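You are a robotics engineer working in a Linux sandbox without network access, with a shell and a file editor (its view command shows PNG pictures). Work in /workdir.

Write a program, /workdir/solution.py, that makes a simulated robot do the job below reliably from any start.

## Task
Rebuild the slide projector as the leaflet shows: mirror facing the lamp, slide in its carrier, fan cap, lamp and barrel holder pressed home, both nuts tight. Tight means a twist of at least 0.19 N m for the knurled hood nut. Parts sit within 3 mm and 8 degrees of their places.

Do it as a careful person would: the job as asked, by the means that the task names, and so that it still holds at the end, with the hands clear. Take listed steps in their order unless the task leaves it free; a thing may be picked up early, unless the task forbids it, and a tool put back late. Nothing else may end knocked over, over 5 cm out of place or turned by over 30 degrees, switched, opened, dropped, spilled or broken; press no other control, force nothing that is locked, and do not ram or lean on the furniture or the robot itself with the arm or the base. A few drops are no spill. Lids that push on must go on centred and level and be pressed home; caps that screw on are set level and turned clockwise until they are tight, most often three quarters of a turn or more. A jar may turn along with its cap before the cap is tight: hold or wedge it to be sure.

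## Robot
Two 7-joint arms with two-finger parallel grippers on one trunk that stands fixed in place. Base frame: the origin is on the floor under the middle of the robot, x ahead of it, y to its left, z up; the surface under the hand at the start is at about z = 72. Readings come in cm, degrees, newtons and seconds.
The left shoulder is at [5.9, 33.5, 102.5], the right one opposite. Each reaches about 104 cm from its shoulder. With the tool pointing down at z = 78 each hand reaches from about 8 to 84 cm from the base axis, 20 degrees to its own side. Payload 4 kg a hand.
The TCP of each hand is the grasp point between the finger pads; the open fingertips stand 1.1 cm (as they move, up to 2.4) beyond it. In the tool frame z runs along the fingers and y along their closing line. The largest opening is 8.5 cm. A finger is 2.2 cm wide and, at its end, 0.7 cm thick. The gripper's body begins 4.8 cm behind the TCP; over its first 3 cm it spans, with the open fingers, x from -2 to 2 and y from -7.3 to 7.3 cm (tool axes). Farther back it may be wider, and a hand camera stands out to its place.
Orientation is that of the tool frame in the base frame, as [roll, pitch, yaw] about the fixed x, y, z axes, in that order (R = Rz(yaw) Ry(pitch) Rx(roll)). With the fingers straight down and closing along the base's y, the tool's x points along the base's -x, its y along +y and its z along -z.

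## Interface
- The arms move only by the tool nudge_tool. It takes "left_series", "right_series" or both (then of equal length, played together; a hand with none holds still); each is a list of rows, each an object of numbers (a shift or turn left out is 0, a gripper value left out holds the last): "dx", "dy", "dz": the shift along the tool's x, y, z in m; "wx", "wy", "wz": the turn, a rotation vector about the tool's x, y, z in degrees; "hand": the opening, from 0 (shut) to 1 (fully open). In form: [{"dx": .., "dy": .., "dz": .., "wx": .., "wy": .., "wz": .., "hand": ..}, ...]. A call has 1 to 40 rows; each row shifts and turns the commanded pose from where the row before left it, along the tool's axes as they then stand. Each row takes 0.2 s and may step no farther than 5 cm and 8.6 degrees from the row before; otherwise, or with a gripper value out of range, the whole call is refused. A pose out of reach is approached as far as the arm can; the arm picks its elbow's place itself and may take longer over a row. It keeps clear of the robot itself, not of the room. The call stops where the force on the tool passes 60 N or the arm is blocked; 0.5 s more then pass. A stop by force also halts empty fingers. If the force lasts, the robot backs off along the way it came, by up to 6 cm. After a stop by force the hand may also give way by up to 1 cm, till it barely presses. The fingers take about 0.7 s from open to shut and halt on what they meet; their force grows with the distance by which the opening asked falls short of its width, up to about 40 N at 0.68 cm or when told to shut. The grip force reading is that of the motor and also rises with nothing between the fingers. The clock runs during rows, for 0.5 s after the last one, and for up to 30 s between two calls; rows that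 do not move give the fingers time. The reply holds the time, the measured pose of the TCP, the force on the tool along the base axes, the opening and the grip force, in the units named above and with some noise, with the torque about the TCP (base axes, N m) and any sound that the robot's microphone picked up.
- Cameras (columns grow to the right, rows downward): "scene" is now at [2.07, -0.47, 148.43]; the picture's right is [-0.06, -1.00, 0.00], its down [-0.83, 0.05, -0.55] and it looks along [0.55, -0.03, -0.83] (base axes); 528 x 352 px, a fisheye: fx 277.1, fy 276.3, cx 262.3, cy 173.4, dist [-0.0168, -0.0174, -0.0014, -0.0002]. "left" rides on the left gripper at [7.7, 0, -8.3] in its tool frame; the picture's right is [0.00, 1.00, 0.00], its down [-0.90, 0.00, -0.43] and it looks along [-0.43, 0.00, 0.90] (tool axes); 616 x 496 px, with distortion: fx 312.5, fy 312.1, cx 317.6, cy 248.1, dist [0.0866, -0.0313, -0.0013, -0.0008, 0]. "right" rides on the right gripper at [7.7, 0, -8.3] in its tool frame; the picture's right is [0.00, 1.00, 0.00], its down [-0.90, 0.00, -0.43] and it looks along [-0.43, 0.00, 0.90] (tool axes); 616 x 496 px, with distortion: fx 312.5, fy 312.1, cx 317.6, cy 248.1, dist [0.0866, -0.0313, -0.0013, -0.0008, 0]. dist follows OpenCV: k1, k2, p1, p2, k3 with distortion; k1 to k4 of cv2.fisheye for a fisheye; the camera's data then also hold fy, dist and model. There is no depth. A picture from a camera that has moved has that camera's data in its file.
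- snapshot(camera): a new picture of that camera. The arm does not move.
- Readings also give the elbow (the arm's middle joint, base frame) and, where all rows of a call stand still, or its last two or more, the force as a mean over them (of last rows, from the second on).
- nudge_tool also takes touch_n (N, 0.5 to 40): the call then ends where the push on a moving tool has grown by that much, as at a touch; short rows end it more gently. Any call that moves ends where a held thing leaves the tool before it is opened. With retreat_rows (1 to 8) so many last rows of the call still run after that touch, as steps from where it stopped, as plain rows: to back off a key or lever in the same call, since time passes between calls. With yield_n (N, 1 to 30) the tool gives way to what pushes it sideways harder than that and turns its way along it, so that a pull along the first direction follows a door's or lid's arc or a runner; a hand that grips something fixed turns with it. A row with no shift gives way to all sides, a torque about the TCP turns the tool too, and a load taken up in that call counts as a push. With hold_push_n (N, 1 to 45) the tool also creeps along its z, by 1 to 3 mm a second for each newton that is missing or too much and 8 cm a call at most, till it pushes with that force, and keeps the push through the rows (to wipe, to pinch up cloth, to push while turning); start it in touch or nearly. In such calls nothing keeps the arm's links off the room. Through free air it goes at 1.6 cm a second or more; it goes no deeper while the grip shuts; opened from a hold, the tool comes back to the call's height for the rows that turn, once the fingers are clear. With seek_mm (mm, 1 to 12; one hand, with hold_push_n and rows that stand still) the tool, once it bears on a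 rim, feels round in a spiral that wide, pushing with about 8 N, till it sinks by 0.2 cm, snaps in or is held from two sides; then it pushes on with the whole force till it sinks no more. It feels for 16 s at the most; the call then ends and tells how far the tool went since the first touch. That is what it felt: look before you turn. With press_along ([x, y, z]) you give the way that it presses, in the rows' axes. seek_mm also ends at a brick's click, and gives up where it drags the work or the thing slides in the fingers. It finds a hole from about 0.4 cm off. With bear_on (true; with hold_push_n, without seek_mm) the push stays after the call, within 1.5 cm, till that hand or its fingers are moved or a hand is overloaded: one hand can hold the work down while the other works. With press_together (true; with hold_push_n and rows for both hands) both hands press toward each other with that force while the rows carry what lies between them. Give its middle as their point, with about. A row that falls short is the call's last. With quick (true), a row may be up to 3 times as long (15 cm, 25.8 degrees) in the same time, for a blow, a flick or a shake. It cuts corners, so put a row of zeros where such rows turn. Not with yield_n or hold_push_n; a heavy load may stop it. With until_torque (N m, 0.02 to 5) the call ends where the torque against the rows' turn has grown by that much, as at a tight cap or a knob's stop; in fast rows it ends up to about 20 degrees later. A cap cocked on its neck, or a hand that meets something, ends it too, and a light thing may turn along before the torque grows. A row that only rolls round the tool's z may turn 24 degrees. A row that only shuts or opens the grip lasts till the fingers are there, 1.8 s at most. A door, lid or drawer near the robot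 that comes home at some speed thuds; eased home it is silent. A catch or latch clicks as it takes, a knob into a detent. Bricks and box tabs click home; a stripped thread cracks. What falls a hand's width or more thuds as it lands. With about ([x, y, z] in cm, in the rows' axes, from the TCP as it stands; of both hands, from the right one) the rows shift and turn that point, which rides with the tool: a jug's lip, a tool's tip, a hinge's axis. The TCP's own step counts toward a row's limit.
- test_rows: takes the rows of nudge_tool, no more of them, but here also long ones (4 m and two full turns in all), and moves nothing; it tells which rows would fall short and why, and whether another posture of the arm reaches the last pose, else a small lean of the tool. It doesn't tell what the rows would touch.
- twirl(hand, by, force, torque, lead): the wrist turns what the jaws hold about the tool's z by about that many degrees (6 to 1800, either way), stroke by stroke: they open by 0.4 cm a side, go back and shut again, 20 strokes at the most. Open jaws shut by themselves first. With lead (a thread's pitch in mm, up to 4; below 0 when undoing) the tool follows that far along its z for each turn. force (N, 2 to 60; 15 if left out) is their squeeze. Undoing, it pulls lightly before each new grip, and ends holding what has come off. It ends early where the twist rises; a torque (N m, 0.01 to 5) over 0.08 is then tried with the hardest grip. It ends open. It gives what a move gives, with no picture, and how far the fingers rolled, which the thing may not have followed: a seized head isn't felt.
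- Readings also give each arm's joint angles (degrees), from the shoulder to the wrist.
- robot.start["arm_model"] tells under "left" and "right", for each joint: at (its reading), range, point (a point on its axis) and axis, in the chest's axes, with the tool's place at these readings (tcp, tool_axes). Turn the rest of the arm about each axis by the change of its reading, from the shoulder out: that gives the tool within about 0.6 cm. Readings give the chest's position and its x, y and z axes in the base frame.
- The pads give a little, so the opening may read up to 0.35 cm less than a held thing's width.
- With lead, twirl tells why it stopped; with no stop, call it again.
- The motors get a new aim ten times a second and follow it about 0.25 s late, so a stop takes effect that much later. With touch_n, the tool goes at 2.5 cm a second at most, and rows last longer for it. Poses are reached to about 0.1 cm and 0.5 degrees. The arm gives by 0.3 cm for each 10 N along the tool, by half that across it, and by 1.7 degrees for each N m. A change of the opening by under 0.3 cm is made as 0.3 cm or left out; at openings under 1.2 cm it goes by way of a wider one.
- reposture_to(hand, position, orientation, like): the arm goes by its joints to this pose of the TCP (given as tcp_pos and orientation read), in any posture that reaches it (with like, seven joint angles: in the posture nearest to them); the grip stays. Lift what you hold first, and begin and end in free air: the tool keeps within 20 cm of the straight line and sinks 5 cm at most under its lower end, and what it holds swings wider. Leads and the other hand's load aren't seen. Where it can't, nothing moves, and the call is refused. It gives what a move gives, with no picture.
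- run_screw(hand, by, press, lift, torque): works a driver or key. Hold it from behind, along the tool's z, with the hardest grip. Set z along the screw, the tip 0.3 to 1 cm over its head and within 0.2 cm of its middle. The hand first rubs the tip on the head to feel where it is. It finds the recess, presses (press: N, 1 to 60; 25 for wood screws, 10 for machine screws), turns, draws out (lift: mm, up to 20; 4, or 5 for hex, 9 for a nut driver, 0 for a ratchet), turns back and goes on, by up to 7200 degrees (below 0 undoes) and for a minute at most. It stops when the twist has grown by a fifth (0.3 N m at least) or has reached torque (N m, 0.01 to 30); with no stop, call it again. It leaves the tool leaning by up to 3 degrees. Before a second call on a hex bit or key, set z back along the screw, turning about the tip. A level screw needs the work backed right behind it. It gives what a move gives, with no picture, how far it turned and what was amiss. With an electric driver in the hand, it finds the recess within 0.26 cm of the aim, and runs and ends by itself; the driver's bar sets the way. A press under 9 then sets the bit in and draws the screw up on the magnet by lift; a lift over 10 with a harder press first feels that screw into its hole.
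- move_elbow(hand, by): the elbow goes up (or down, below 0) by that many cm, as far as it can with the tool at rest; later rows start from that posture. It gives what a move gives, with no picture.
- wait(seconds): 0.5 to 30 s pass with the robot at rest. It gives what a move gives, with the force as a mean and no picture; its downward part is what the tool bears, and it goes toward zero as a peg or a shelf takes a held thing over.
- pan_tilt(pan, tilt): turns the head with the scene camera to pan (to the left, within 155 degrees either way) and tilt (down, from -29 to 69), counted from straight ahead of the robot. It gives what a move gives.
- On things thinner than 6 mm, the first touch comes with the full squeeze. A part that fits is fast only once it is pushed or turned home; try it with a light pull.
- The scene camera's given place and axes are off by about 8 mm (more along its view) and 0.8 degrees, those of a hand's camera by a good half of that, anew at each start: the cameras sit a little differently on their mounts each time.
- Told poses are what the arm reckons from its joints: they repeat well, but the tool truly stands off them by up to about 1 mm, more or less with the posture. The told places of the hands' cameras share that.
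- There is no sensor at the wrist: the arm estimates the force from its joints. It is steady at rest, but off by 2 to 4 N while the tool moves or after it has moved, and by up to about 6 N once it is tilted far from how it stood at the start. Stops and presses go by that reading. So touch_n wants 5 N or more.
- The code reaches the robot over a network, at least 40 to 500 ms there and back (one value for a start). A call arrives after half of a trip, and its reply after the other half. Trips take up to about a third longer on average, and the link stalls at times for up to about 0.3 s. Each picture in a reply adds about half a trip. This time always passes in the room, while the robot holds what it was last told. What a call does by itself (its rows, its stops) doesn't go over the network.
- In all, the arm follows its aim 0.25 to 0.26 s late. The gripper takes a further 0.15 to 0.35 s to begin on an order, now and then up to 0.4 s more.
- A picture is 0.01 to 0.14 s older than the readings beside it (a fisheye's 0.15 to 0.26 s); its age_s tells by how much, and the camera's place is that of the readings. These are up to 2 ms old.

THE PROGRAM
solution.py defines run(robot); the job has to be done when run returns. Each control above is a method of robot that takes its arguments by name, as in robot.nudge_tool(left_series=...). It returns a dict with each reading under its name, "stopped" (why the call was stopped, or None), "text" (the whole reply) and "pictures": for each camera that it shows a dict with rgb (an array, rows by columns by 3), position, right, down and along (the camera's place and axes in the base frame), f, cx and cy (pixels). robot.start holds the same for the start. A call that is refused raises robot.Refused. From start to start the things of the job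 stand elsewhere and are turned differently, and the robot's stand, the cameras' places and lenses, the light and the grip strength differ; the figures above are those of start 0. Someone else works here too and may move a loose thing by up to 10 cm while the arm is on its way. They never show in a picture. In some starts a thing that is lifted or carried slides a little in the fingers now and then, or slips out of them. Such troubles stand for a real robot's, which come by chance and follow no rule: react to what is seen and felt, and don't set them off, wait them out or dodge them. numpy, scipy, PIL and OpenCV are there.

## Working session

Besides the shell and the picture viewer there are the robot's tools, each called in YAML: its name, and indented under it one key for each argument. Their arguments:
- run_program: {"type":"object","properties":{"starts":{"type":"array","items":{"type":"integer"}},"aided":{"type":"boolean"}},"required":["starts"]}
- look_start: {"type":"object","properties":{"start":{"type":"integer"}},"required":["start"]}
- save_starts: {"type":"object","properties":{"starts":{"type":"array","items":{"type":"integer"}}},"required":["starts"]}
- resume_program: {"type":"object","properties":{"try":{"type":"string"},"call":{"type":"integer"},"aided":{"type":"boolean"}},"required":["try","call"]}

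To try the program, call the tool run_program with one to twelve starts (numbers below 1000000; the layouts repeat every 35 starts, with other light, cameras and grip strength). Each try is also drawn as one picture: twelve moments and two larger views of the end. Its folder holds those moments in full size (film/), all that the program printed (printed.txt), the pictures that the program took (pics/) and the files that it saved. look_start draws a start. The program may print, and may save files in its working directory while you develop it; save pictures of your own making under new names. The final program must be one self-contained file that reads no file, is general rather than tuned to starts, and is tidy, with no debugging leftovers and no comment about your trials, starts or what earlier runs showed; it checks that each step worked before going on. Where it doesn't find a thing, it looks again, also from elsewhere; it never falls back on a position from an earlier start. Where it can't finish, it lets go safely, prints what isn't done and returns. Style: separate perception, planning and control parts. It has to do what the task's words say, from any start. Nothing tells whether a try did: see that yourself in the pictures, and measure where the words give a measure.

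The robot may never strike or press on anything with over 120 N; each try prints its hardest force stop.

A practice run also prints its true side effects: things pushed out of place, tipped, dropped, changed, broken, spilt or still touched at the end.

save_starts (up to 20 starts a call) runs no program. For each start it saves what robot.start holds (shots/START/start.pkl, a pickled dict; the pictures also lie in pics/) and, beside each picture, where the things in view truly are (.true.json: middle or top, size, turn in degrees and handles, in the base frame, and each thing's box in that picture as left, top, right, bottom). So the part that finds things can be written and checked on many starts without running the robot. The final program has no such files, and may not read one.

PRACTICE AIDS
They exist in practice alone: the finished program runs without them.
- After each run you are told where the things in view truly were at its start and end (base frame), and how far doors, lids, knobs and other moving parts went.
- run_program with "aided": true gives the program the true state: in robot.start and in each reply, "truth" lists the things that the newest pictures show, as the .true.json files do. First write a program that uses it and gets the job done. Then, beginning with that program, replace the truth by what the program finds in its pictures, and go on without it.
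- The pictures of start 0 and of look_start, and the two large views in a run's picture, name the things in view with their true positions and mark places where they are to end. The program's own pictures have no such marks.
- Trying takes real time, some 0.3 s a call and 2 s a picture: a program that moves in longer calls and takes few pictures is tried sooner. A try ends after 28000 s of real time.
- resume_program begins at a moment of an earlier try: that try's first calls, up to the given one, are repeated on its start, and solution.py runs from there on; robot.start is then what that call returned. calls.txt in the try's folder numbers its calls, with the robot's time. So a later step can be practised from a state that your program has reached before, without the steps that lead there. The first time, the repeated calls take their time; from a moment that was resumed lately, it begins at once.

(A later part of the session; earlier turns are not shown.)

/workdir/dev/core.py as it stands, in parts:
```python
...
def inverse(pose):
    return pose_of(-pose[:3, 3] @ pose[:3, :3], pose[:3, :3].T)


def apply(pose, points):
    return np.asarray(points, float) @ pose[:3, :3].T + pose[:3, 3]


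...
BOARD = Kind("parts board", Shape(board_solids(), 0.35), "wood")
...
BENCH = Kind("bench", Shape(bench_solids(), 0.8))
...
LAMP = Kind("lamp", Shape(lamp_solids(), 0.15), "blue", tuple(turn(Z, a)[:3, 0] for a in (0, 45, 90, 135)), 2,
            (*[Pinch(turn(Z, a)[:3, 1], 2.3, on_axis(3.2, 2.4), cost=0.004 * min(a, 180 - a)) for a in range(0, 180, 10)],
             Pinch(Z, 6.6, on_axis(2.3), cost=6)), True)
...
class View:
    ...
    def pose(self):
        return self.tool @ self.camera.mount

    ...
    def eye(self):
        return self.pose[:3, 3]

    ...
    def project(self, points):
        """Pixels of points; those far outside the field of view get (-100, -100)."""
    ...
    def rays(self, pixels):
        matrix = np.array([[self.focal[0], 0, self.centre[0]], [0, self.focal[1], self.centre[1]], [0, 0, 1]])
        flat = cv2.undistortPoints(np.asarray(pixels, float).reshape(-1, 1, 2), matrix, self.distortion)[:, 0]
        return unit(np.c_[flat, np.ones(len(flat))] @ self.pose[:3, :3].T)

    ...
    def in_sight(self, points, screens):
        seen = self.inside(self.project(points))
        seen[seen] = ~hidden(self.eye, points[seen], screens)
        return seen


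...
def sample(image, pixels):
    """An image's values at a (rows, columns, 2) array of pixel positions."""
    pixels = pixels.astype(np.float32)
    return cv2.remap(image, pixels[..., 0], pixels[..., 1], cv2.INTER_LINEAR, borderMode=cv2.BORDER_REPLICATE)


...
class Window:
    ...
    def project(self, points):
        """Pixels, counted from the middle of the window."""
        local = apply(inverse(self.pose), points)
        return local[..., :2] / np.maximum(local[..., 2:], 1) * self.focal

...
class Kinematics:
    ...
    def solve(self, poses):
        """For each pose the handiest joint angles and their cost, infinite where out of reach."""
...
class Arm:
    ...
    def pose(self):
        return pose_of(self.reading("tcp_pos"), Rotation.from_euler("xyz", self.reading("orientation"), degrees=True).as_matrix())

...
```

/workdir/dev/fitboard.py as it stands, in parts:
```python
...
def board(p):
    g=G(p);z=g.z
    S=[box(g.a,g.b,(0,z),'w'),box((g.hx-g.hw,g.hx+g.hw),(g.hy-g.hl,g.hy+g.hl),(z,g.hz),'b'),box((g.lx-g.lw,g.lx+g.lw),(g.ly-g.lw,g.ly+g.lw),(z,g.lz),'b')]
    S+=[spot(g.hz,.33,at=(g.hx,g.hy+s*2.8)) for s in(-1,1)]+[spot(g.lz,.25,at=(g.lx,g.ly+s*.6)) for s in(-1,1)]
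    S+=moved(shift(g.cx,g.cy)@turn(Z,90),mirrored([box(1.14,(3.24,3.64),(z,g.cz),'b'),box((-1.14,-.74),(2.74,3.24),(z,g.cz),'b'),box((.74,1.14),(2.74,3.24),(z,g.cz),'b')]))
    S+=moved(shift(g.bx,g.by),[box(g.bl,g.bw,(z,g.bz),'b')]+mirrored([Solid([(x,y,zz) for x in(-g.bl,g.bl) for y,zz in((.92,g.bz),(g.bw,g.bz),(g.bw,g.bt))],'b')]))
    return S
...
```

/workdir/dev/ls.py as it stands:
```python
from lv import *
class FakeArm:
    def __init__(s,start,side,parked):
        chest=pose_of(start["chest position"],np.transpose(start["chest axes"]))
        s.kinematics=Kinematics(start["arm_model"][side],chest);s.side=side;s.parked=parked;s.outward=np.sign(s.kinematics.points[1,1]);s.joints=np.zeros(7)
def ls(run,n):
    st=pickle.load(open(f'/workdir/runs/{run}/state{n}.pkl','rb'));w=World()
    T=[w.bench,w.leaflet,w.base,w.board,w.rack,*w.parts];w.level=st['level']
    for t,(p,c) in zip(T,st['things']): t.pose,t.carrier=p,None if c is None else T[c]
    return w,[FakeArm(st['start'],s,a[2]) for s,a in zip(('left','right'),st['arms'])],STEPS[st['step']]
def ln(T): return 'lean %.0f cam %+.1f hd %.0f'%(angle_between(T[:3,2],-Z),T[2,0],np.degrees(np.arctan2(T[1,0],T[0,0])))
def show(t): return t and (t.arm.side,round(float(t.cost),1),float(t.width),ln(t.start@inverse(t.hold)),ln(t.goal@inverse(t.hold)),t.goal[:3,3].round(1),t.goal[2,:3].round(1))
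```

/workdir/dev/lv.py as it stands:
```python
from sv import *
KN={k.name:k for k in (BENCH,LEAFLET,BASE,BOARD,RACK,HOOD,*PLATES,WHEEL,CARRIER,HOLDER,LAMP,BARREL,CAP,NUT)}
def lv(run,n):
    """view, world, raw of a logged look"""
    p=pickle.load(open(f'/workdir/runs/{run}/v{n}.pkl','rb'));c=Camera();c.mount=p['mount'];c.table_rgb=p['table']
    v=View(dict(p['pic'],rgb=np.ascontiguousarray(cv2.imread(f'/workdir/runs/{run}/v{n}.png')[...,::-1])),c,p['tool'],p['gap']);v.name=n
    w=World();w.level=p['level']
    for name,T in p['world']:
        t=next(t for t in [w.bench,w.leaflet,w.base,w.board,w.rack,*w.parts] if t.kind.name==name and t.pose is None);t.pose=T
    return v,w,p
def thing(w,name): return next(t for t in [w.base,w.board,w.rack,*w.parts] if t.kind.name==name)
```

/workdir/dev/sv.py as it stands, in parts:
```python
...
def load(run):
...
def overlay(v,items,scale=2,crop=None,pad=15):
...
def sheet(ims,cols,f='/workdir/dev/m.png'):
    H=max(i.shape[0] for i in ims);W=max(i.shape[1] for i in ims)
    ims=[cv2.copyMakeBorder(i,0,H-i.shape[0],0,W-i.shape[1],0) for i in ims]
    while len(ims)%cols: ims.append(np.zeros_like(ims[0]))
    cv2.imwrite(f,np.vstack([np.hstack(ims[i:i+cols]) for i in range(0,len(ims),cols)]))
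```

```bash
cd /workdir && cat src/75_rig.py src/80_hands.py src/90_job.py
```

```text
# ======================================================================================
# Control: moving about and looking
# ======================================================================================

FAINT, LIKELY, SURE = 0.15, 0.3, 0.4        # merits: worth a look if there is no better, worth a look, believed
SURVEY = [(40, 37, 80), (70, 37, 97), (70, 12, 97), (40, 12, 80)]       # x, y outward and dip of the views
SECOND_SURVEY = [(42, 5, 70), (66, 3, 85), (80, 12, 105), (78, 32, 100), (58, 42, 75), (42, 26, 90)]


class Rig:
    """Both arms, one at work and one parked, and what their cameras have found."""

    def __init__(self, robot):
        self.arms = [Arm(robot, "left"), Arm(robot, "right")]
        self.world = World()

    def use(self, arm):
        for other in self.arms:
            if other is not arm:
                self.park(other)
        arm.parked = False
        return arm

    def park(self, arm):
        if not arm.parked:
            self.travel(arm, shift(36, arm.outward * 50, 102) @ turn(X, 180))
            arm.parked = True

    def arm_for(self, point):
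        """The arm on that side; near the middle, the one that is at work."""
        return self.use(max(self.arms, key=lambda arm: arm.outward * point[1] - 14 * arm.parked))

    def travel(self, arm, pose):
        joints, costs = arm.kinematics.solve(pose)
        way = plan_way(arm.kinematics, Obstacles(self.world), arm.body, (arm.pose, arm.joints), (pose, joints[0]))
        if way is None or not np.isfinite(costs[0]):
            raise Setback("there is no clear way")
        for stop in way:
            if not arm.go(*stop) and (arm.stopped or apart(arm.pose, stop[0])[0] > 1):
                raise Setback(f"the {arm.side} arm stopped on its way")

    def survey(self, arm, stations):
        views = []
        self.use(arm)
        for x, y, dip in stations:
            try:
                self.travel(arm, viewing_pose((x, arm.outward * y, self.world.level), 38, 180, dip))
                views.append(arm.look())
            except Setback as setback:
                print(f"One view is left out: {setback}.")
        return views

    def look_at(self, arm, thing, count, distance=None):
        """Close views of a thing from different sides."""
        views = []
        if arm.gap < FULL_GAP - 0.2:
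            arm.set_gap(FULL_GAP)
        for _ in range(count):
            pose = plan_look(arm, self.world, thing, views, distance or 17 + 0.7 * thing.kind.shape.radius)
            if pose is None:
                raise Setback(f"there is no place to look at the {thing.kind.name} from")
            self.travel(arm, pose)
            views.append(arm.look())
        return views

    def get_bearings(self):
        """Look over the bench, calibrate both cameras on the base and find all the things; tells that it is done."""
        world, views = self.world, []
        for stations in (SURVEY, SECOND_SURVEY):
            for arm in self.arms:
                own = self.survey(arm, stations)
                learn_table_colour(own)
                find_pads(own)
                views += own
            fit = search(world.base, views, world)
            if fit.merit > SURE:
                break
        else:
            raise Setback("the projector base is not to be seen")
        world.base.pose = world.bench.pose = fit.pose
        world.leaflet.pose = find_leaflet(views, world)
        self.spot(world.parts[0], views)
        for arm in self.arms[::-1]:
            world.base.pose = calibrate(self.look_at(self.use(arm), world.base, 3, 26), world.base.pose, (6, 4, 3, 2, 2))
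        world.level = world.base.pose[2, 3]
        world.base.pose = world.bench.pose = settled(BASE, world.base.pose)
        for thing in (world.board, world.rack, *world.parts):
            self.spot(thing, views)
        return True

    def spot(self, thing, views, refuted=(), least=FAINT):
        """Search the views for a thing and note where it seems to be."""
        world = self.world
        thing.pose = thing.carrier = None
        if thing.kind in PLATES and world.rack.pose is not None:
            fit = search_rack(thing, views, world)
            if fit.merit > LIKELY or fit.confirms:
                thing.pose, thing.carrier = fit.pose, world.rack
                return
        fit = search(thing, views, world, refuted)
        thing.pose = fit.pose if fit.merit > least else None

    def locate(self, part):
        """Find a part and measure its pose from nearby."""
        world, refuted, surveys = self.world, [], [SURVEY, SECOND_SURVEY]
        while len(refuted) < 5 and (part.pose is not None or surveys):
            if part.pose is None:
                stations = surveys.pop(0)
                self.spot(part, [view for arm in sorted(self.arms, key=lambda arm: arm.parked)
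                                 for view in self.survey(arm, stations)], refuted)
                continue
            views = self.look_at(self.arm_for(part.middle), part, 2)
            fit = refine(part, part.pose, views, world)
            if part.carrier is None:
                foot = np.r_[part.middle[:2], apply(part.pose, part.kind.shape.corners)[:, 2].min()]
                fit = best_of([fit, fit_near(part, foot, views, world)])
            if fit.merit > SURE or part.carrier and fit.confirms:
                part.pose = settled(part.kind, fit.pose)
                if part.carrier is not world.base and is_reversed(part, views, world):
                    reverse(part, world)
                if part.carrier is None and part.kind is LAMP:
                    part.pose = turn_to_pins(part, views, world)
                return views
            refuted.append(part.middle)
            if part.carrier is world.rack and not refine(world.rack, world.rack.pose, views, world).confirms:
                self.locate_rack()
            else:
                self.spot(part, views, refuted[:-1], LIKELY)
        raise Setback(f"the {part.kind.name} is not to be found")

    def locate_rack(self):
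        """Find the rack after it was moved, and the plates that stood in it."""
        plates = [part for part in self.world.parts if part.carrier is self.world.rack]
        for plate in plates:
            plate.pose = None
        views = self.locate(self.world.rack)
        for plate in plates:
            self.spot(plate, views)


# ======================================================================================
# Control: picking, seating, pressing and screwing
# ======================================================================================

TOUCH = 7                   # the force at which a descent ends
EASE = 14                   # the push that eases a part into its guides
SNAP, HOME = 25, 33         # the pushes that take a part home, in the fingers and then under the fingertips
TIGHT, SAFE = 0.28, 0.45    # the twists (N m) to which a nut is run down and then made sure of


def come_down(arm, pose, gently):
    """Sink to a pose, slowly for the last cm that are given; tells if nothing was in the way."""
    if arm.pose[2, 3] > pose[2, 3] + gently + 0.3:
        arm.straight(raised(pose, gently), step=1.5, touch_n=12)
        if arm.stopped:
            return False
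    arm.straight(pose, step=0.25, touch_n=TOUCH)
    return not arm.stopped


def rise(arm, height):
    arm.straight(raised(arm.aim, height), step=1.5)


def push_down(arm, force):
    arm.rows([{}] * 12, None, hold_push_n=force, press_along=(-arm.pose[2, :3]).tolist())


def check_grip(arm):
    if not arm.holding:
        raise Setback(f"the {arm.load.kind.name} is not in the fingers")


def grasp(rig, part, transfer):
    """Come down over the part, after a last look, and shut the fingers on it."""
    arm, world, tool_in_part = rig.use(transfer.arm), rig.world, inverse(transfer.hold)
    rig.travel(arm, raised(transfer.start @ tool_in_part, HOVER))
    fit = refine(part, transfer.start, [arm.look()], world, (0.3, 0.3, 0.08, 1, 1, 3))
    if fit.support < 0.4 or apart(fit.pose, transfer.start)[0] > 0.6:
        raise Setback(f"the {part.kind.name} is no longer where it was")
    tool = settled(part.kind, fit.pose) @ tool_in_part
    arm.set_gap(transfer.width + PICK_PLAY)
    if not come_down(arm, tool, 1.2) and arm.pose[2, 3] > tool[2, 3] + 0.25:
        raise Setback(f"the fingers met something above the {part.kind.name}")
    arm.set_gap(0)
    arm.load, arm.hold, arm.width = part, transfer.hold, transfer.width
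    part.pose = part.carrier = None
    check_grip(arm)


def lift(arm, world):
    rise(arm, headroom(arm, world, arm.aim))
    watch_load(arm, world)


def headroom(arm, world, tool):
    """How far above this pose the hand and its load are well clear of everything."""
    obstacles, body = Obstacles(world), arm.body
    return next((h for h in np.arange(4, 14, 0.5) if obstacles.clearance(body, raised(tool, h), 2.5) >= 2.5), 14)


def watch_load(arm, world):
    """Look at the held part and note how it sits in the fingers now."""
    view = arm.look()
    check_grip(arm)
    fit = fit_in_hand(arm.load, arm.hold, view, world)
    if fit.support > 0.35:
        arm.hold = fit.pose
    return view


def sight_base(arm, world, views):
    """Fit the base in the views of the very arm that is about to work on it."""
    screens = world.screens([world.base])
    for view in views:
        view.load = [(arm.load.kind.shape, view.tool @ arm.hold, 0.05)]
    fit = fit_edges(BASE.shape, world.base.pose, views, (0.08, 0.08, 0.04, 0.03, 0.03, 0.15), (6, 4, 3, 2, 2), screens)
    if fit.support > 0.35:
        world.move(world.base, fit.pose)
    elif fit.seen > 300:
        raise Setback("the base is no longer where it was")


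def let_go(arm):
    part, arm.load = arm.load, None
    part.pose = arm.pose @ arm.hold
    arm.set_gap(max(arm.width + RELEASE_PLAY, arm.gap))
    rise(arm, HOVER)


def set_down(rig, arm, goal):
    """Put the held part on the table."""
    rig.travel(arm, raised(goal @ inverse(arm.hold), 4))
    watch_load(arm, rig.world)
    come_down(arm, raised(goal @ inverse(arm.hold), -0.3), 1.1)
    let_go(arm)


def insert(rig, arm, goal, step):
    """Lower the held part into its seat; where it catches on a rim, lift it and aim a little to one side."""
    world, part = rig.world, arm.load
    seat = inverse(world.base.pose) @ goal

    def seated_tool(offset=np.zeros(6)):
        return offset_by(world.base.pose @ seat, offset) @ inverse(arm.hold)

    def is_in(tool):
        miss = arm.pose[:3, 3] - tool[:3, 3]
        return miss[2] < step.slack and np.linalg.norm(miss[:2]) < 0.4

    rig.travel(arm, raised(seated_tool(), max(headroom(arm, world, seated_tool()), step.depth + 4)))
    views = [watch_load(arm, world)]
    sight_base(arm, world, views)
    if not arm.straight(raised(seated_tool(), step.depth + 1.2), step=1.5, touch_n=12) and arm.stopped:
        raise Setback(f"the {part.kind.name} met something above its seat")
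    sight_base(arm, world, views + [watch_load(arm, world)])
    for offset in trial_offsets(part.kind, arm.pose):
        tool = seated_tool(offset)
        arm.straight(raised(tool, step.depth + 0.6))
        come_down(arm, raised(tool, -0.3), step.depth + 1)
        if step.finish is not None or not is_in(tool):
            push_down(arm, EASE)
        if is_in(tool):
            if step.finish == "press":
                arm.straight(raised(arm.aim, tool[2, 3] - 0.4 - arm.aim[2, 3]), step=0.1, touch_n=SNAP)
            return
        rise(arm, tool[2, 3] + step.depth + 0.8 - arm.aim[2, 3])
        watch_load(arm, world)
    raise Setback(f"the {part.kind.name} does not go in")


def tighten(arm):
    """Run the held nut down and then turn it a little farther; tells whether it came tight."""
    for _ in range(4):
        arm.call("twirl", None, hand=arm.side, by=1080, force=15, torque=TIGHT, lead=1.0)
        if arm.stopped:
            break
    if not any(sign in (arm.stopped or "") for sign in ("twist", "too hard")):
        return False
    arm.call("twirl", None, hand=arm.side, by=60, force=15, torque=SAFE, lead=1.0)
    return True


def clear_hand(rig, arm):
    """After a setback, put a held part aside, or note where a lost one may lie, and lift the hand."""
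    world, part = rig.world, arm.load
    if part is not None and not arm.holding:
        pose = arm.pose @ arm.hold
        part.pose, arm.load = lying_at(part.kind, pose, np.r_[apply(pose, part.kind.shape.middle)[:2], world.level]), None
        arm.set_gap(arm.width + RELEASE_PLAY)
    rise(arm, headroom(arm, world, arm.aim))
    if arm.load is not None:
        try:
            set_down(rig, arm, plan_rest(arm, world))
        except Setback:
            if arm.holding:
                come_down(arm, raised(arm.aim, world.level - apply(arm.aim, arm.body.corners)[:, 2].min()), 3)
            let_go(arm)


def press_home(rig, part, goal):
    """Press on the part's top with the shut fingertips; tells whether that top then is where it belongs."""
    arm, world = rig.arm_for(part.middle), rig.world
    top = apply(goal, (0, 0, part.kind.shape.corners[:, 2].max()))
    obstacles = Obstacles(world, [part])
    poses = np.array([shift(*top) @ turn(Z, yaw) @ turn(X, 180) @ shift(z=-fingertip(0)) for yaw in range(0, 360, 15)])
    tool = handiest(arm, poses, 0, lambda pose: obstacles.clearance(gripper(0), pose, 0.2) >= 0.2)
    if tool is None:
        raise Setback(f"there is no room to press on the {part.kind.name}")
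    arm.set_gap(0)
    rig.travel(arm, raised(tool, 4))
    if not come_down(arm, raised(tool, -0.6), 1.8):
        push_down(arm, HOME)
    proud = arm.pose[2, 3] - tool[2, 3]
    rise(arm, HOVER + 2)
    return abs(proud) < 0.22


# ======================================================================================
# The job
# ======================================================================================

@dataclass(frozen=True, eq=False)
class Step:
    kind: Kind
    seat: np.ndarray        # the part's pose in the frame of the base
    depth: float            # how far above its seat it meets its guides
    slack: float = 0.25     # how far above its seat it may stop before it is let go
    finish: str = None      # "press" or "screw"


STEPS = (Step(WHEEL, shift(FAN_X, 0, 4.2), 3.3),
         Step(CAP, shift(FAN_X, 0, 6.7), 0.8, 0.45, "press"),
         Step(LAMP, shift(LAMP_X, 0, 4.31), 1.0, 0.65, "press"),
         Step(MIRROR, shift(MIRROR_X, 0, OPTICAL_AXIS), 2.0, 0.35),
         Step(BRASS_LENS, shift(BRASS_X, 0, OPTICAL_AXIS), 2.0, 0.35),
         Step(GREEN_FILTER, shift(GREEN_X, 0, OPTICAL_AXIS), 2.0, 0.35),
         Step(STEEL_LENS, shift(STEEL_X, 0, OPTICAL_AXIS), 2.0, 0.35),
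         Step(HOOD, shift(-4.28, 0, DECK), 7.6, 0.35),
         Step(NUT, shift(POST_X, POST_Y, 10.85), 1.0, 0.88, "screw"),
         Step(NUT, shift(POST_X, -POST_Y, 10.85), 1.0, 0.88, "screw"),
         Step(CARRIER, shift(CARRIER_X, 0, DECK), 2.2, 0.35),
         Step(SLIDE, shift(CARRIER_X, 0, 6.4), 3.8, 0.35),
         Step(BARREL, shift(8.62, 0, OPTICAL_AXIS) @ turn(Y, 90), 1.3),
         Step(HOLDER, shift(CRADLE_X, 0, 4.99), 1.2, 0.75, "press"))
MOST_MOVES, MOST_SETBACKS = 14, 6       # for one step


def misfit(part, goal):
    """The shift and the angle by which a part is off its goal."""
    if part.kind.folds > 2:
        angle = angle_between(part.pose[:3, 2], goal[:3, 2])
    else:
        angle = min(apart(part.pose @ alike, goal)[1] for alike in part.kind.alike)
    return part.middle - apply(goal, part.kind.shape.middle), angle


def make_fast(rig, arm, part, goal, step):
    """Let go of a part that is in its seat, having screwed it tight first or pressing it home afterwards."""
    part.carrier = rig.world.base
    if step.finish == "screw":
        part.fast = tighten(arm)
    if arm is not None:
        arm.straight(arm.pose)
        let_go(arm)
    if step.finish is not None:
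        part.pose = goal
    if step.finish == "press":
        part.fast = press_home(rig, part, goal)


def advance(rig, part, step):
    """Look at the part and do the next thing it needs; tells whether it needs nothing more."""
    world = rig.world
    rig.locate(part)
    goal = world.base.pose @ step.seat
    offset, angle = misfit(part, goal)
    if np.linalg.norm(offset) < 0.3 and angle < 7 and (part.fast or step.finish is None):
        part.pose, part.carrier = goal, world.base
        return True
    begun = step.finish is not None and np.linalg.norm(offset[:2]) < 0.3 and offset[2] < step.slack + 0.1 and angle < 12
    if begun and step.finish == "press":
        make_fast(rig, None, part, goal, step)
        return False
    if begun:
        part.pose = raised(goal, offset[2])
    transfer, final = plan_transfer(rig.arms, world, part, goal, step.finish == "screw")
    if transfer is None:
        raise Setback(f"there is no way to take hold of the {part.kind.name}")
    grasp(rig, part, transfer)
    if not begun:
        lift(transfer.arm, world)
        if not final:
            set_down(rig, transfer.arm, transfer.goal)
            return False
        insert(rig, transfer.arm, transfer.goal, step)
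    make_fast(rig, transfer.arm, part, transfer.goal, step)
    return False


def persist(rig, attempt):
    """Repeat the attempt, clearing the hands after each setback, till it tells that it is done."""
    setbacks = 0
    for _ in range(MOST_MOVES):
        try:
            if attempt():
                return True
        except Setback as setback:
            print(f"Setback: {setback}.")
            for arm in rig.arms:
                if not arm.parked:
                    clear_hand(rig, arm)
            setbacks += 1
            if setbacks == MOST_SETBACKS:
                break
    return False


def run(robot):
    rig, steps = Rig(robot), list(STEPS)
    parts = list(rig.world.parts)
    try:
        going = persist(rig, rig.get_bearings)
        while going and steps:
            part = next(part for part in parts if part.kind is steps[0].kind)
            going = persist(rig, lambda: advance(rig, part, steps[0]))
            if going:
                parts.remove(part)
                steps.pop(0)
        for arm in rig.arms:
            rig.park(arm)
    except Setback as setback:
        print(f"Stopped: {setback}.")
    print("Not done: " + ", ".join(step.kind.name for step in steps) + "." if steps else "The projector is rebuilt.")
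```

```bash
cd /workdir && cat dev/dbg.py && cat dev/lg.sh dev/st.sh && ls runs/023_start11 | head -80 && cat dev/sv.py
```

```text
# ---------------- dev only ----------------
import time as _time, pickle as _pickle, traceback as _tb
np.set_printoptions(suppress=True,linewidth=200,precision=2)
_LOG=open('log.txt','w',buffering=1);_S={'n':0,'t':0,'truth':{},'v':0,'t0':_time.time()}
def _log(*a): print('[%d %.0f]'%(_S['n'],_S['t']),*a,file=_LOG)
def _p6(T): return np.r_[T[:3,3],rotation_vector(T)].round(2)
_call=Arm.call
def _logged_call(self,control,aim,**k):
    before=self.pose;r=_call(self,control,aim,**k);_S['n']+=1;_S['t']=self.reply['t']
    opts={a:b for a,b in k.items() if a not in('left_series','right_series','position','orientation','like','hand','press_along')}
    rows=k.get(self.side+'_series',[])
    if rows!=[{}] or opts: _log('   ',self.side[0],control[:6],len(rows),opts or '','d',(self.pose-before)[:3,3].round(2),'miss',None if aim is None else offset_between(aim,self.pose).round(2),'F',self.reading('contact_force'),'gap',self.gap,(self.stopped or '').split(': ')[-1][:60],*['%s=%s'%(a,b) for a,b in self.reply.items() if a not in _S['keys'] and 'allow' not in a and 'stopped' not in a and ('mean' not in a or 'hold_push_n' in k) and (self.side in a or not a.startswith(('left','right')))])
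    if control=='twirl': _log('      TEXT',[l for l in self.reply['text'].split('\n') if not l.startswith(('left_','right_','chest','head','t:'))])
    return r
Arm.call=_logged_call
def _look(self):
    self.rows([{}],self.aim);o=self.robot.snapshot(camera=self.side);_S['n']+=1;pic=o['pictures'][self.side]
    v=View(pic,self.camera,self.pose,self.gap);v.name=_S['n']
    cv2.imwrite('v%d.png'%v.name,pic['rgb'][...,::-1])
    _pickle.dump(dict(pic={k:x for k,x in pic.items() if k!='rgb'},side=self.side,tool=self.pose,gap=self.gap,truth=o.get('truth'),mount=self.camera.mount,table=self.camera.table_rgb,load=self.load and self.load.kind.name,hold=self.hold,level=_S['w'].level,
        world=[(t.kind.name,t.pose) for t in [_S['w'].bench]+_S['w'].known()]),open('v%d.pkl'%v.name,'wb'))
    _S['truth']=o.get('truth') or [];return v
Arm.look=_look
_NAMES={'projector base':'projector base','lens rack':'lens rack','fan wheel':'fan wheel','fan cap':'fan cap','lamp':'projector lamp','mirror':'lamp mirror','slide':'colour slide','hood':'lamp hood','hood nut':'knurled hood nut','parts board':'projector parts board'}
def _terr(kind,pose):
    c=apply(pose,kind.shape.middle);L=[np.array(t['centre'])-c for t in _S['truth'] if t['name']==_NAMES.get(kind.name,kind.name)]
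    return 'true-fit %s'%min(L,key=np.linalg.norm).round(2) if L else ''
def _f(f): return 'sup %.2f seen %d col %.2f ft %.1f m %.2f'%(f.support,f.seen,f.colours,f.footing,f.merit)
def _wrap(name,after=None,before=None,owner=None):
    fn=getattr(owner,name) if owner else globals()[name]
    def w(*a,**k):
        if before: before(*a,**k)
        r=fn(*a,**k)
        if after: after(r,*a,**k)
        return r
    setattr(owner,name,w) if owner else globals().__setitem__(name,w)
def _ln(T): return 'lean %.0f cam %+.1f hd %.0f'%(angle_between(T[:3,2],-Z),T[2,0],np.degrees(np.arctan2(T[1,0],T[0,0])))
_wrap('search',lambda f,th,V,*a,**k:_log(' search',th.kind.name,_f(f),None if f.pose is None else _p6(f.pose)))
_wrap('search_rack',lambda f,th,V,*a,**k:_log(' rack',th.kind.name,_f(f)))
_wrap('fit_in_hand',lambda f,p,h,v,w:_log('  hand v%d'%v.name,_f(f),offset_between(h,f.pose).round(2),_terr(p.kind,v.tool@f.pose)))
_wrap('disc_contrast',lambda r,th,f,*a:r is not None and _log(' contrast %.2f'%r,(inverse(th.pose)@f)[:3,2].round()))
_wrap('reverse',lambda *a:_log(' REVERSED'))
_wrap('plan_transfer',lambda r,arms,w,p,*a:_log(' plan',r[1],r[0] and (r[0].arm.side,round(r[0].cost,1),r[0].width,_ln(r[0].start@inverse(r[0].hold)),_ln(r[0].goal@inverse(r[0].hold)))))
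_wrap('misfit',lambda r,p,g:_log(' located',p.kind.name,_p6(p.pose),'off goal',r[0].round(2),'%.1f'%r[1],_terr(p.kind,p.pose)))
_wrap('advance',before=lambda rig,p,s:_log('==',p.kind.name,'real %.0f'%(_time.time()-_S['t0'])))
for _n in('grasp','insert','set_down','press_home','clear_hand','let_go'): _wrap(_n,before=lambda *a,_n=_n:_log(' -',_n))
_wrap('press_home',lambda r,*a:_log('  pressed',r))
_wrap('let_go',before=lambda arm,*a:_log('  part in base frame',_p6(inverse(_S['w'].base.pose)@arm.pose@arm.hold)))
_wrap('push_down',before=lambda arm,*a,**k:arm.load and _log('  part in base frame',_p6(inverse(_S['w'].base.pose)@arm.pose@arm.hold)))
_fe=fit_edges
def fit_edges(shape,pose,views,spread,*a,**k):
    f=_fe(shape,pose,views,spread,*a,**k)
    if shape is BASE.shape and views[0].load: _log('  base',_f(f),offset_between(pose,f.pose).round(2))
    return f
_rf=refine
def refine(th,pose,views,w,spread=None):
    import sys
    f=_rf(th,pose,views,w,spread)
    if sys._getframe(1).f_code.co_name in('grasp','locate'): _log('  refine',[v.name for v in views],_f(f),offset_between(pose,f.pose).round(2))
    return f
_wrap('fit_near',lambda f,th,pl,V,w:len(V)<3 and _log('  near',_f(f),None if f.pose is None else _p6(f.pose)))
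_si=Setback.__init__
Setback.__init__=lambda s,*a:(_log('!! SETBACK',*a),_si(s,*a))[1]
_wrap('__init__',lambda r,rig,robot:_S.update(w=rig.world,keys=set(robot.start)),owner=Rig)
_run=run
def run(robot):
    try: _run(robot)
    except Exception: _log(_tb.format_exc());print(_tb.format_exc()[-600:])
    _log('END real %.0f'%(_time.time()-_S['t0']))

import os as _os
def _save(rig,p,s):
    w=rig.world;T=[w.bench,w.leaflet,w.base,w.board,w.rack,*w.parts]
    _pickle.dump(dict(things=[(t.pose,T.index(t.carrier) if t.carrier else None) for t in T],fast=[t.fast for t in T],level=w.level,step=STEPS.index(s),start=_S['start'],
        arms=[(a.camera.mount,a.camera.table_rgb,a.parked) for a in rig.arms]),open('state%d.pkl'%_S['n'],'wb'))
_wrap('advance',before=_save)
_fp=advance
def advance(rig,p,s): return True if STEPS.index(s)<_S.get('skip',0) else _fp(rig,p,s)
_run2=run
def run(robot):
    global STEPS
    if robot.start['t']>0:
        tr,n=open('/workdir/dev/resume.txt').read().split();st=_pickle.load(open('/workdir/runs/%s/state%s.pkl'%(tr,n),'rb'));_S['n']=int(n)
        for k,v in st['start'].items(): robot.start.setdefault(k,v)
        def gb(rig):
            w=rig.world;T=[w.bench,w.leaflet,w.base,w.board,w.rack,*w.parts];w.level=st['level']
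            for t,(p,c) in zip(T,st['things']): t.pose,t.carrier=p,None if c is None else T[c]
            for a,x in zip(rig.arms,st['arms']): a.camera.mount,a.camera.table_rgb,a.parked=x
            for t,f in zip(T,st.get('fast',[])): t.fast=f
            return True
        Rig.get_bearings=gb;_S['skip']=st['step']
    _S['start']={k:v for k,v in robot.start.items() if k in('arm_model','chest position','chest axes')}
    _run2(robot)
#!/bin/bash
# lg.sh run [from-pattern] : compact log
grep -v "^\[[0-9]* [0-9]*\]     [lr] \(repost\|nudge_\) [0-9]*  d.*gap [0-9.]* *$" /workdir/runs/$1/log.txt | awk -v p="$2" 'p==""||$0~p{f=1} f' | sed 's/np.float64//g;s/  */ /g;s/the force on the tool changed.*/touch/' | cut -c1-${3:-230}
#!/bin/bash
# st.sh prefix : setbacks and end of each run
for d in /workdir/runs/$1*; do echo "## $(basename $d) $(tail -n1 $d/log.txt | cut -c1-80)"; awk '/\] == /{s=$0;sub(/.*== /,"",s);sub(/ real.*/,"",s)} /SETBACK|Error|seek_mm/{l=$0; if(l~/seek_mm/) l=$1 " " $2 " seek"; print "   " s ": " substr(l,1,110)}' $d/log.txt | head -${2:-12}; done
calls.txt
film
film.png
log.txt
pics
printed.txt
solution.py
state118.pkl
state127.pkl
state136.pkl
state147.pkl
state158.pkl
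state169.pkl
state180.pkl
state45.pkl
state75.pkl
state82.pkl
v10.pkl
v10.png
v102.pkl
v102.png
v105.pkl
v105.png
v122.pkl
v122.png
v127.pkl
v127.png
v13.pkl
v13.png
v130.pkl
v130.png
v135.pkl
v135.png
v141.pkl
v141.png
v146.pkl
v146.png
v152.pkl
v152.png
v157.pkl
v157.png
v163.pkl
v163.png
v168.pkl
v168.png
v17.pkl
v17.png
v174.pkl
v174.png
v179.pkl
v179.png
v185.pkl
v185.png
v190.pkl
v190.png
v20.pkl
v20.png
v23.pkl
v23.png
v26.pkl
v26.png
v29.pkl
v29.png
v32.pkl
v32.png
v35.pkl
v35.png
v39.pkl
v39.png
v4.pkl
v4.png
v42.pkl
v42.png
v45.pkl
v45.png
v48.pkl
v48.png
v53.pkl
v53.png
v56.pkl
import pickle,glob,sys,time,os
from core import *
np.set_printoptions(suppress=True,linewidth=170)
def load(run):
    out={};truth={}
    for h in 'rl':
        cam=Camera();V=[]
        for f in sorted(glob.glob(f'/workdir/runs/{run}/{h}[sc][0-9].pkl')):
            p=pickle.load(open(f,'rb'));v=View(p,cam,p['read'],8.51);v.name=f[-7:-4];v.read=p.get('read');V.append(v)
            for t in p['truth']:
                L=truth.setdefault(t['name'],[])
                if not any(np.allclose(t['centre'],u['centre'],atol=.3) for u in L): L.append(t)
        out[h]=V
    return out,truth
RUNS=[f'010_start{i}' for i in (8,29,6,14,15,20)]
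def overlay(v,items,scale=2,crop=None,pad=15):
    im=(255*(v.rgb[...,::-1]/255.)**.7).astype(np.uint8)
    px=np.vstack([v.project(apply(T,Contour(v,s,T,[v.fingers]).points)) for s,T in items]+[np.zeros((0,2))])
    lo,hi=np.zeros(2,int),v.size
    if crop:
        c=np.vstack([v.project(apply(T,s.corners)) for s,T in items]);c=c[c[:,0]>-99]
        if len(c):
            lo=np.clip(c.min(0)-pad,0,v.size-20).astype(int);hi=np.clip(c.max(0)+pad,lo+20,v.size).astype(int)
        scale=crop/max(hi-lo)
    im=cv2.resize(im[lo[1]:hi[1],lo[0]:hi[0]],None,fx=scale,fy=scale,interpolation=cv2.INTER_CUBIC)
    for q in (px-lo+.5)*scale-.5: cv2.circle(im,(int(round(q[0]*8)),int(round(q[1]*8))),5,(0,255,0),-1,cv2.LINE_AA,3)
    return im
def sheet(ims,cols,f='/workdir/dev/m.png'):
    H=max(i.shape[0] for i in ims);W=max(i.shape[1] for i in ims)
    ims=[cv2.copyMakeBorder(i,0,H-i.shape[0],0,W-i.shape[1],0) for i in ims]
    while len(ims)%cols: ims.append(np.zeros_like(ims[0]))
    cv2.imwrite(f,np.vstack([np.hstack(ims[i:i+cols]) for i in range(0,len(ims),cols)]))
```

```bash
cd /workdir && dev/lg.sh 023_start11 "" 200 | tail -50
```

```text
[115 223] r nudge_ 2 {'touch_n': 12} d [ 0.02 -0.01 -2.87] miss [ 0.03 -0.05 -0.07 -0.14 0.04 -0.3 ] F [-1.1 -0.6 0.9] gap 0.0 
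[116 225] r nudge_ 8 {'touch_n': 7} d [-0.05 -0.02 -1.12] miss [-0.02 -0.07 0.61 -0.19 0.12 -0.3 ] F [-2.4 0.4 0.8] gap 0.0 touch
[117 228] r nudge_ 12 {'hold_push_n': 33} d [ 0.05 0.04 -0.04] miss None F [-11.8 -7.4 32.6] gap 0.0 right_mean force=[-10.72, -6.57, 28.21]
[118 230] pressed True
[118 230] == fan cap real 205
[127 242] refine [122, 127] sup 0.64 seen 413 col 0.52 ft 1.0 m 0.57 [ 0. 0.02 0.01 1.75 2.71 -0.28]
[127 242] located fan cap [ 54.5 1.8 78.71 -0. 0. -150.19] off goal [0. 0.03 0.01] 0.1 true-fit [-0. 0. 0.01]
[127 242] == lamp real 209
[135 260] refine [130, 135] sup 0.76 seen 929 col 0.69 ft 1.0 m 0.79 [ 0.04 -0. 0.06 1.62 -0.84 0.27]
[135 260] near sup 0.76 seen 927 col 0.68 ft 1.0 m 0.79 [ 68.42 -47.77 73.26 -97.22 -70.56 116.86]
[135 260] located lamp [ 68.42 -47.77 73.23 -103.95 -65. 122.15] off goal [ 11.86 -43.99 -5.39] 114.5 true-fit [ 0.03 0.02 -0.03]
[135 260] plan True None
[135 260] !! SETBACK there is no way to take hold of the lamp
[135 260] - clear_hand
[136 285] == lamp real 250
[146 311] refine [141, 146] sup 0.78 seen 929 col 0.69 ft 1.0 m 0.81 [-0.01 0.01 0.01 2.03 0.42 0.06]
[146 311] near sup 0.77 seen 929 col 0.70 ft 1.0 m 0.80 [ 68.41 -47.76 73.25 -97.23 -70.7 116.87]
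[146 311] located lamp [ 68.41 -47.76 73.21 -103.94 -65.06 122.18] off goal [ 11.85 -43.98 -5.41] 114.5 true-fit [ 0.04 0.01 -0.01]
[146 311] plan True None
[146 311] !! SETBACK there is no way to take hold of the lamp
[146 311] - clear_hand
[147 337] == lamp real 291
[157 363] refine [152, 157] sup 0.78 seen 930 col 0.70 ft 1.0 m 0.80 [-0. -0.03 0.01 4.72 1.48 -0.1 ]
[157 363] near sup 0.78 seen 929 col 0.70 ft 1.0 m 0.81 [ 68.4 -47.78 73.21 -97.18 -70.5 116.94]
[157 363] located lamp [ 68.4 -47.78 73.18 -102.15 -66.24 121.12] off goal [ 11.84 -44. -5.44] 113.5 true-fit [0.04 0.03 0.02]
[157 363] plan True None
[157 363] !! SETBACK there is no way to take hold of the lamp
[157 363] - clear_hand
[158 388] == lamp real 329
[168 414] refine [163, 168] sup 0.76 seen 934 col 0.69 ft 1.0 m 0.78 [0.01 0. 0.03 1.25 0.54 0.01]
[168 414] near sup 0.75 seen 927 col 0.68 ft 1.0 m 0.77 [ 68.42 -47.78 73.23 -97.01 -70.22 117.43]
[168 414] located lamp [ 68.42 -47.78 73.2 -104.67 -64.5 122.57] off goal [ 11.86 -44. -5.41] 114.9 true-fit [ 0.03 0.03 -0. ]
[168 414] plan True None
[168 414] !! SETBACK there is no way to take hold of the lamp
[168 414] - clear_hand
[169 440] == lamp real 368
[179 466] refine [174, 179] sup 0.78 seen 932 col 0.68 ft 1.0 m 0.80 [-0. -0.02 0.02 5.15 1.67 0.01]
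[179 466] near sup 0.77 seen 929 col 0.68 ft 1.0 m 0.80 [ 68.41 -47.79 73.23 -97.34 -70.51 116.99]
[179 466] located lamp [ 68.41 -47.79 73.19 -103.4 -65.37 121.82] off goal [ 11.85 -44.01 -5.42] 114.1 true-fit [0.03 0.04 0.01]
[179 466] plan True None
[179 466] !! SETBACK there is no way to take hold of the lamp
[179 466] - clear_hand
[180 494] == lamp real 411
[190 520] refine [185, 190] sup 0.76 seen 932 col 0.69 ft 1.0 m 0.79 [-0. 0.02 -0. 2.31 0.93 0.03]
[190 520] near sup 0.76 seen 925 col 0.70 ft 1.0 m 0.79 [ 68.41 -47.77 73.21 -96.48 -70.73 116.84]
[190 520] located lamp [ 68.41 -47.77 73.18 -102.93 -65.71 121.57] off goal [ 11.85 -43.99 -5.43] 113.9 true-fit [0.03 0.02 0.02]
[190 520] plan True None
[190 520] !! SETBACK there is no way to take hold of the lamp
[190 520] - clear_hand
[192 554] END real 453
```

```bash
cd /workdir/dev && cat > t.py <<'E'
from ls import *
v,w,p=lv('023_start11',130);v2,_,_=lv('023_start11',135)
L=thing(w,'lamp')
items=[(BENCH.shape,w.bench.pose),(BOARD.shape,w.board.pose),(LAMP.shape,L.pose)]
sheet([overlay(v,items,1.2),overlay(v2,items,1.2)],2)
print(apply(inverse(w.bench.pose),L.middle), w.board.pose.round(2))
E
python3 t.py
```

```text
[40.60565195 11.80317082  1.22152918] [[ -0.12   0.99  -0.01  63.18]
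 [ -0.99  -0.12   0.   -37.86]
 [  0.     0.01   1.    72.04]
 [  0.     0.     0.     1.  ]]
```

View /workdir/dev/m.png

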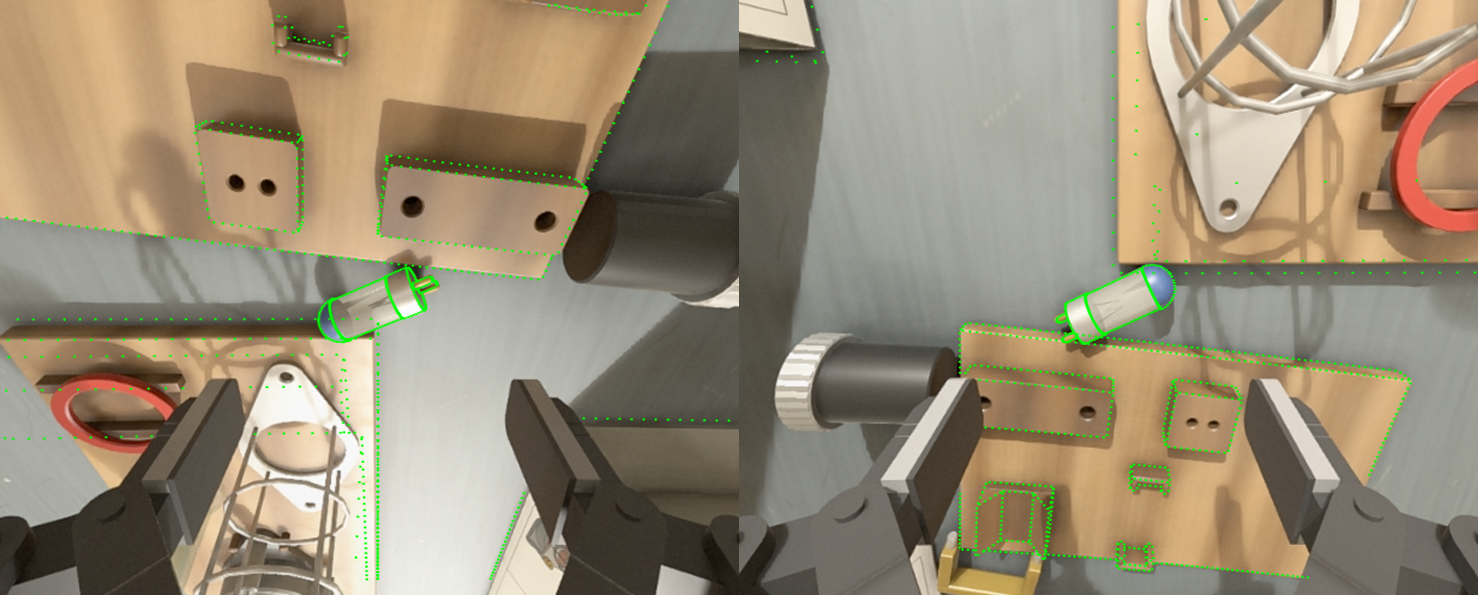

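```bash
cd /workdir && ls shots | head -3; python3 - <<'E'
import json,glob,numpy as np,collections
D=collections.defaultdict(list)
for s in range(35):
    T={}
    for f in glob.glob(f'shots/{s}/pics/*.true.json'):
        J=json.load(open(f));J=J if isinstance(J,list) else J.get('things',J)
        for t in J: T.setdefault(t['name'],t)
    if 'projector base' not in T: continue
    b=np.array(T['projector base']['centre'])
    for n,t in T.items():
        c=np.array(t['centre'])-b
        D[n].append([-c[1],c[0],t['centre'][2]-72,*t['size'],t.get('yaw',t.get('turn',0)) or 0])
for n,L in D.items():
    L=np.array(L,float);print(n,len(L),L.min(0).round(1),L.max(0).round(1))
E
```

```text
0
1
10
lamp mirror 20 [ -34.2  -10.6    3.7    0.6    5.     5.  -116. ] [-27.4   0.5   3.7   0.6   5.    5.  -50. ]
brass-framed lens 20 [ -25.5  -14.1    3.7    0.6    5.     5.  -116. ] [-18.1   2.4   3.7   0.6   5.    5.  -50. ]
green heat filter 20 [ -37.2  -11.3    3.7    0.6    5.     5.  -116. ] [-30.5   1.2   3.7   0.6   5.    5.  -50. ]
steel-framed lens 20 [ -28.3  -12.9    3.7    0.6    5.     5.  -116. ] [-21.2   0.4   3.7   0.6   5.    5.  -50. ]
fan wheel 20 [  -8.2  -20.3    1.2    4.8    4.8    2.4 -153. ] [ 31.4  27.6   1.2   4.8   4.8   2.4 180. ]
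slide carrier 20 [  -8.4  -18.3    0.7    1.4    6.4    4.6 -172. ] [ 40.5  26.5   3.3   1.4   6.4   4.6 165. ]
colour slide 20 [ -31.1  -11.8    3.7    0.3    5.     5.  -116. ] [-24.3   0.2   3.7   0.3   5.    5.  -50. ]
lens barrel 20 [  -2.3   -9.8    2.2    6.2    4.7    4.7 -171. ] [ 38.4  25.5   3.2   6.2   4.7   4.7 175. ]
lamp hood 20 [ -32.2   10.8    4.9   18.9    9.8    9.9 -177. ] [-10.9  28.2   4.9  18.9   9.8   9.9 166. ]
fan cap 20 [ -14.9  -18.     0.6    1.6    1.6    1.2 -133. ] [ 37.9  17.9   1.6   1.6   1.6   1.2 180. ]
projector lamp 20 [  -1.2  -13.5    1.2    2.4    2.4    6.6 -168. ] [ 40.6  21.8   2.2   2.4   2.4   6.6 151. ]
barrel holder 20 [   2.   -11.9    0.7    1.4    6.4    5.5 -170. ] [ 39.7  23.9   1.7   1.4   6.4   5.5 143. ]
knurled hood nut 20 [   1.3  -19.1    0.7    2.4    2.4    1.5 -167. ] [ 39.1  22.9   1.7   2.4   2.4   1.5 160. ]
projector base 20 [ -0.    0.    5.9  29.5  11.6  11.8 -90. ] [ -0.    0.    5.9  29.5  11.6  11.8 -90. ]
lens rack 11 [ -30.5  -11.4    1.3   15.6    7.2    2.6 -116. ] [-24.3  -1.3   1.3  15.6   7.2   2.6 -66. ]
projector parts board 5 [ 25.9   4.4   1.4  16.   25.    2.8 -93. ] [ 27.4   7.4   1.4  16.   25.    2.8 -89. ]
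lock lever 7 [-45.6  -5.3   2.1   3.5   1.8   2.3 -90. ] [-45.6  -5.3   2.1   3.5   1.8   2.3 -90. ]
```

```bash
cd /workdir/dev && cat > t.py <<'E'
from ls import *
import re
ims=[]
for r in ['023_start%d'%i for i in (3,4,7,8,11,12,13,16)]:
    ns=sorted(int(re.findall(r'v(\d+)\.pkl',f)[0]) for f in glob.glob(f'/workdir/runs/{r}/v*.pkl'))
    st=sorted(int(re.findall(r'state(\d+)',f)[0]) for f in glob.glob(f'/workdir/runs/{r}/state*.pkl'))[0]
    w,_,_=ls(r,st);S=pickle.load(open(f'/workdir/runs/{r}/state{st}.pkl','rb'))
    V=[]
    for n in ns[:8]:
        v,_,p=lv(r,n);v.camera.mount=S['arms'][p['side']=='right'][0];V.append(v)
    tgt=apply(w.bench.pose,(44,8,1));v=min(V,key=lambda v:np.linalg.norm(v.eye[:2]-tgt[:2])+100*(1-v.in_sight(tgt[None],[v.fingers])[0]))
    g=np.dstack([*np.meshgrid(np.arange(34,60,.08),np.arange(22,-16,-.08)),]);g=np.dstack([g,np.ones(g.shape[:2])])
    im=sample(v.rgb,v.project(apply(w.bench.pose,g)))[...,::-1].copy()
    for x in (42.5,47.5): cv2.line(im,(int((x-34)/.08),0),(int((x-34)/.08),999),(0,255,0),1)
    for y in (11.9,-9): cv2.line(im,(0,int((22-y)/.08)),(999,int((22-y)/.08)),(0,255,0),1)
    ims.append(im)
sheet(ims,4)
E
python3 t.py
```

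```text
(no output)
```

View /workdir/dev/m.png

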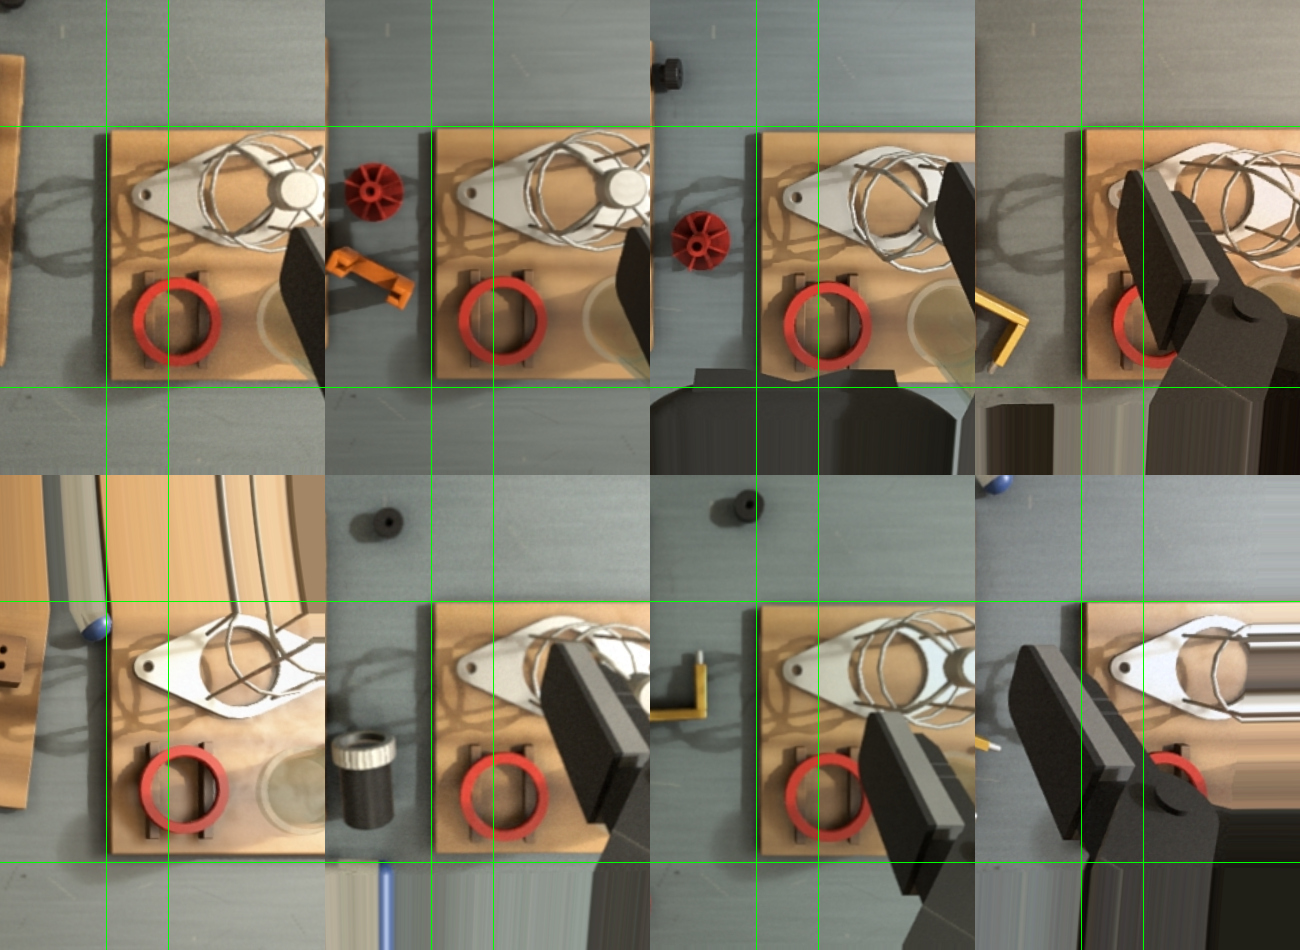

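```bash
cd /workdir/dev && cat > t.py <<'E'
from ls import *
v,w,p=lv('023_start11',130);v2,_,_=lv('023_start11',135)
ims=[]
for vv,c in ((v,(310,278)),(v2,(316,218))):
    im=vv.rgb[c[1]-30:c[1]+30,c[0]-40:c[0]+40,::-1];ims.append(cv2.resize(im,None,fx=8,fy=8,interpolation=cv2.INTER_CUBIC))
sheet(ims,2)
def tri(a,b):
    A=np.zeros((3,3));B=np.zeros(3)
    for vv,q in ((v,a),(v2,b)):
        d=vv.rays([q])[0];M=np.eye(3)-np.outer(d,d);A+=M;B+=M@vv.eye
    return apply(inverse(w.bench.pose),np.linalg.solve(A,B))
print(tri((310,279),(316,218)))
E
python3 t.py
```

```text
[42.86930019 11.61255101  1.01736305]
```

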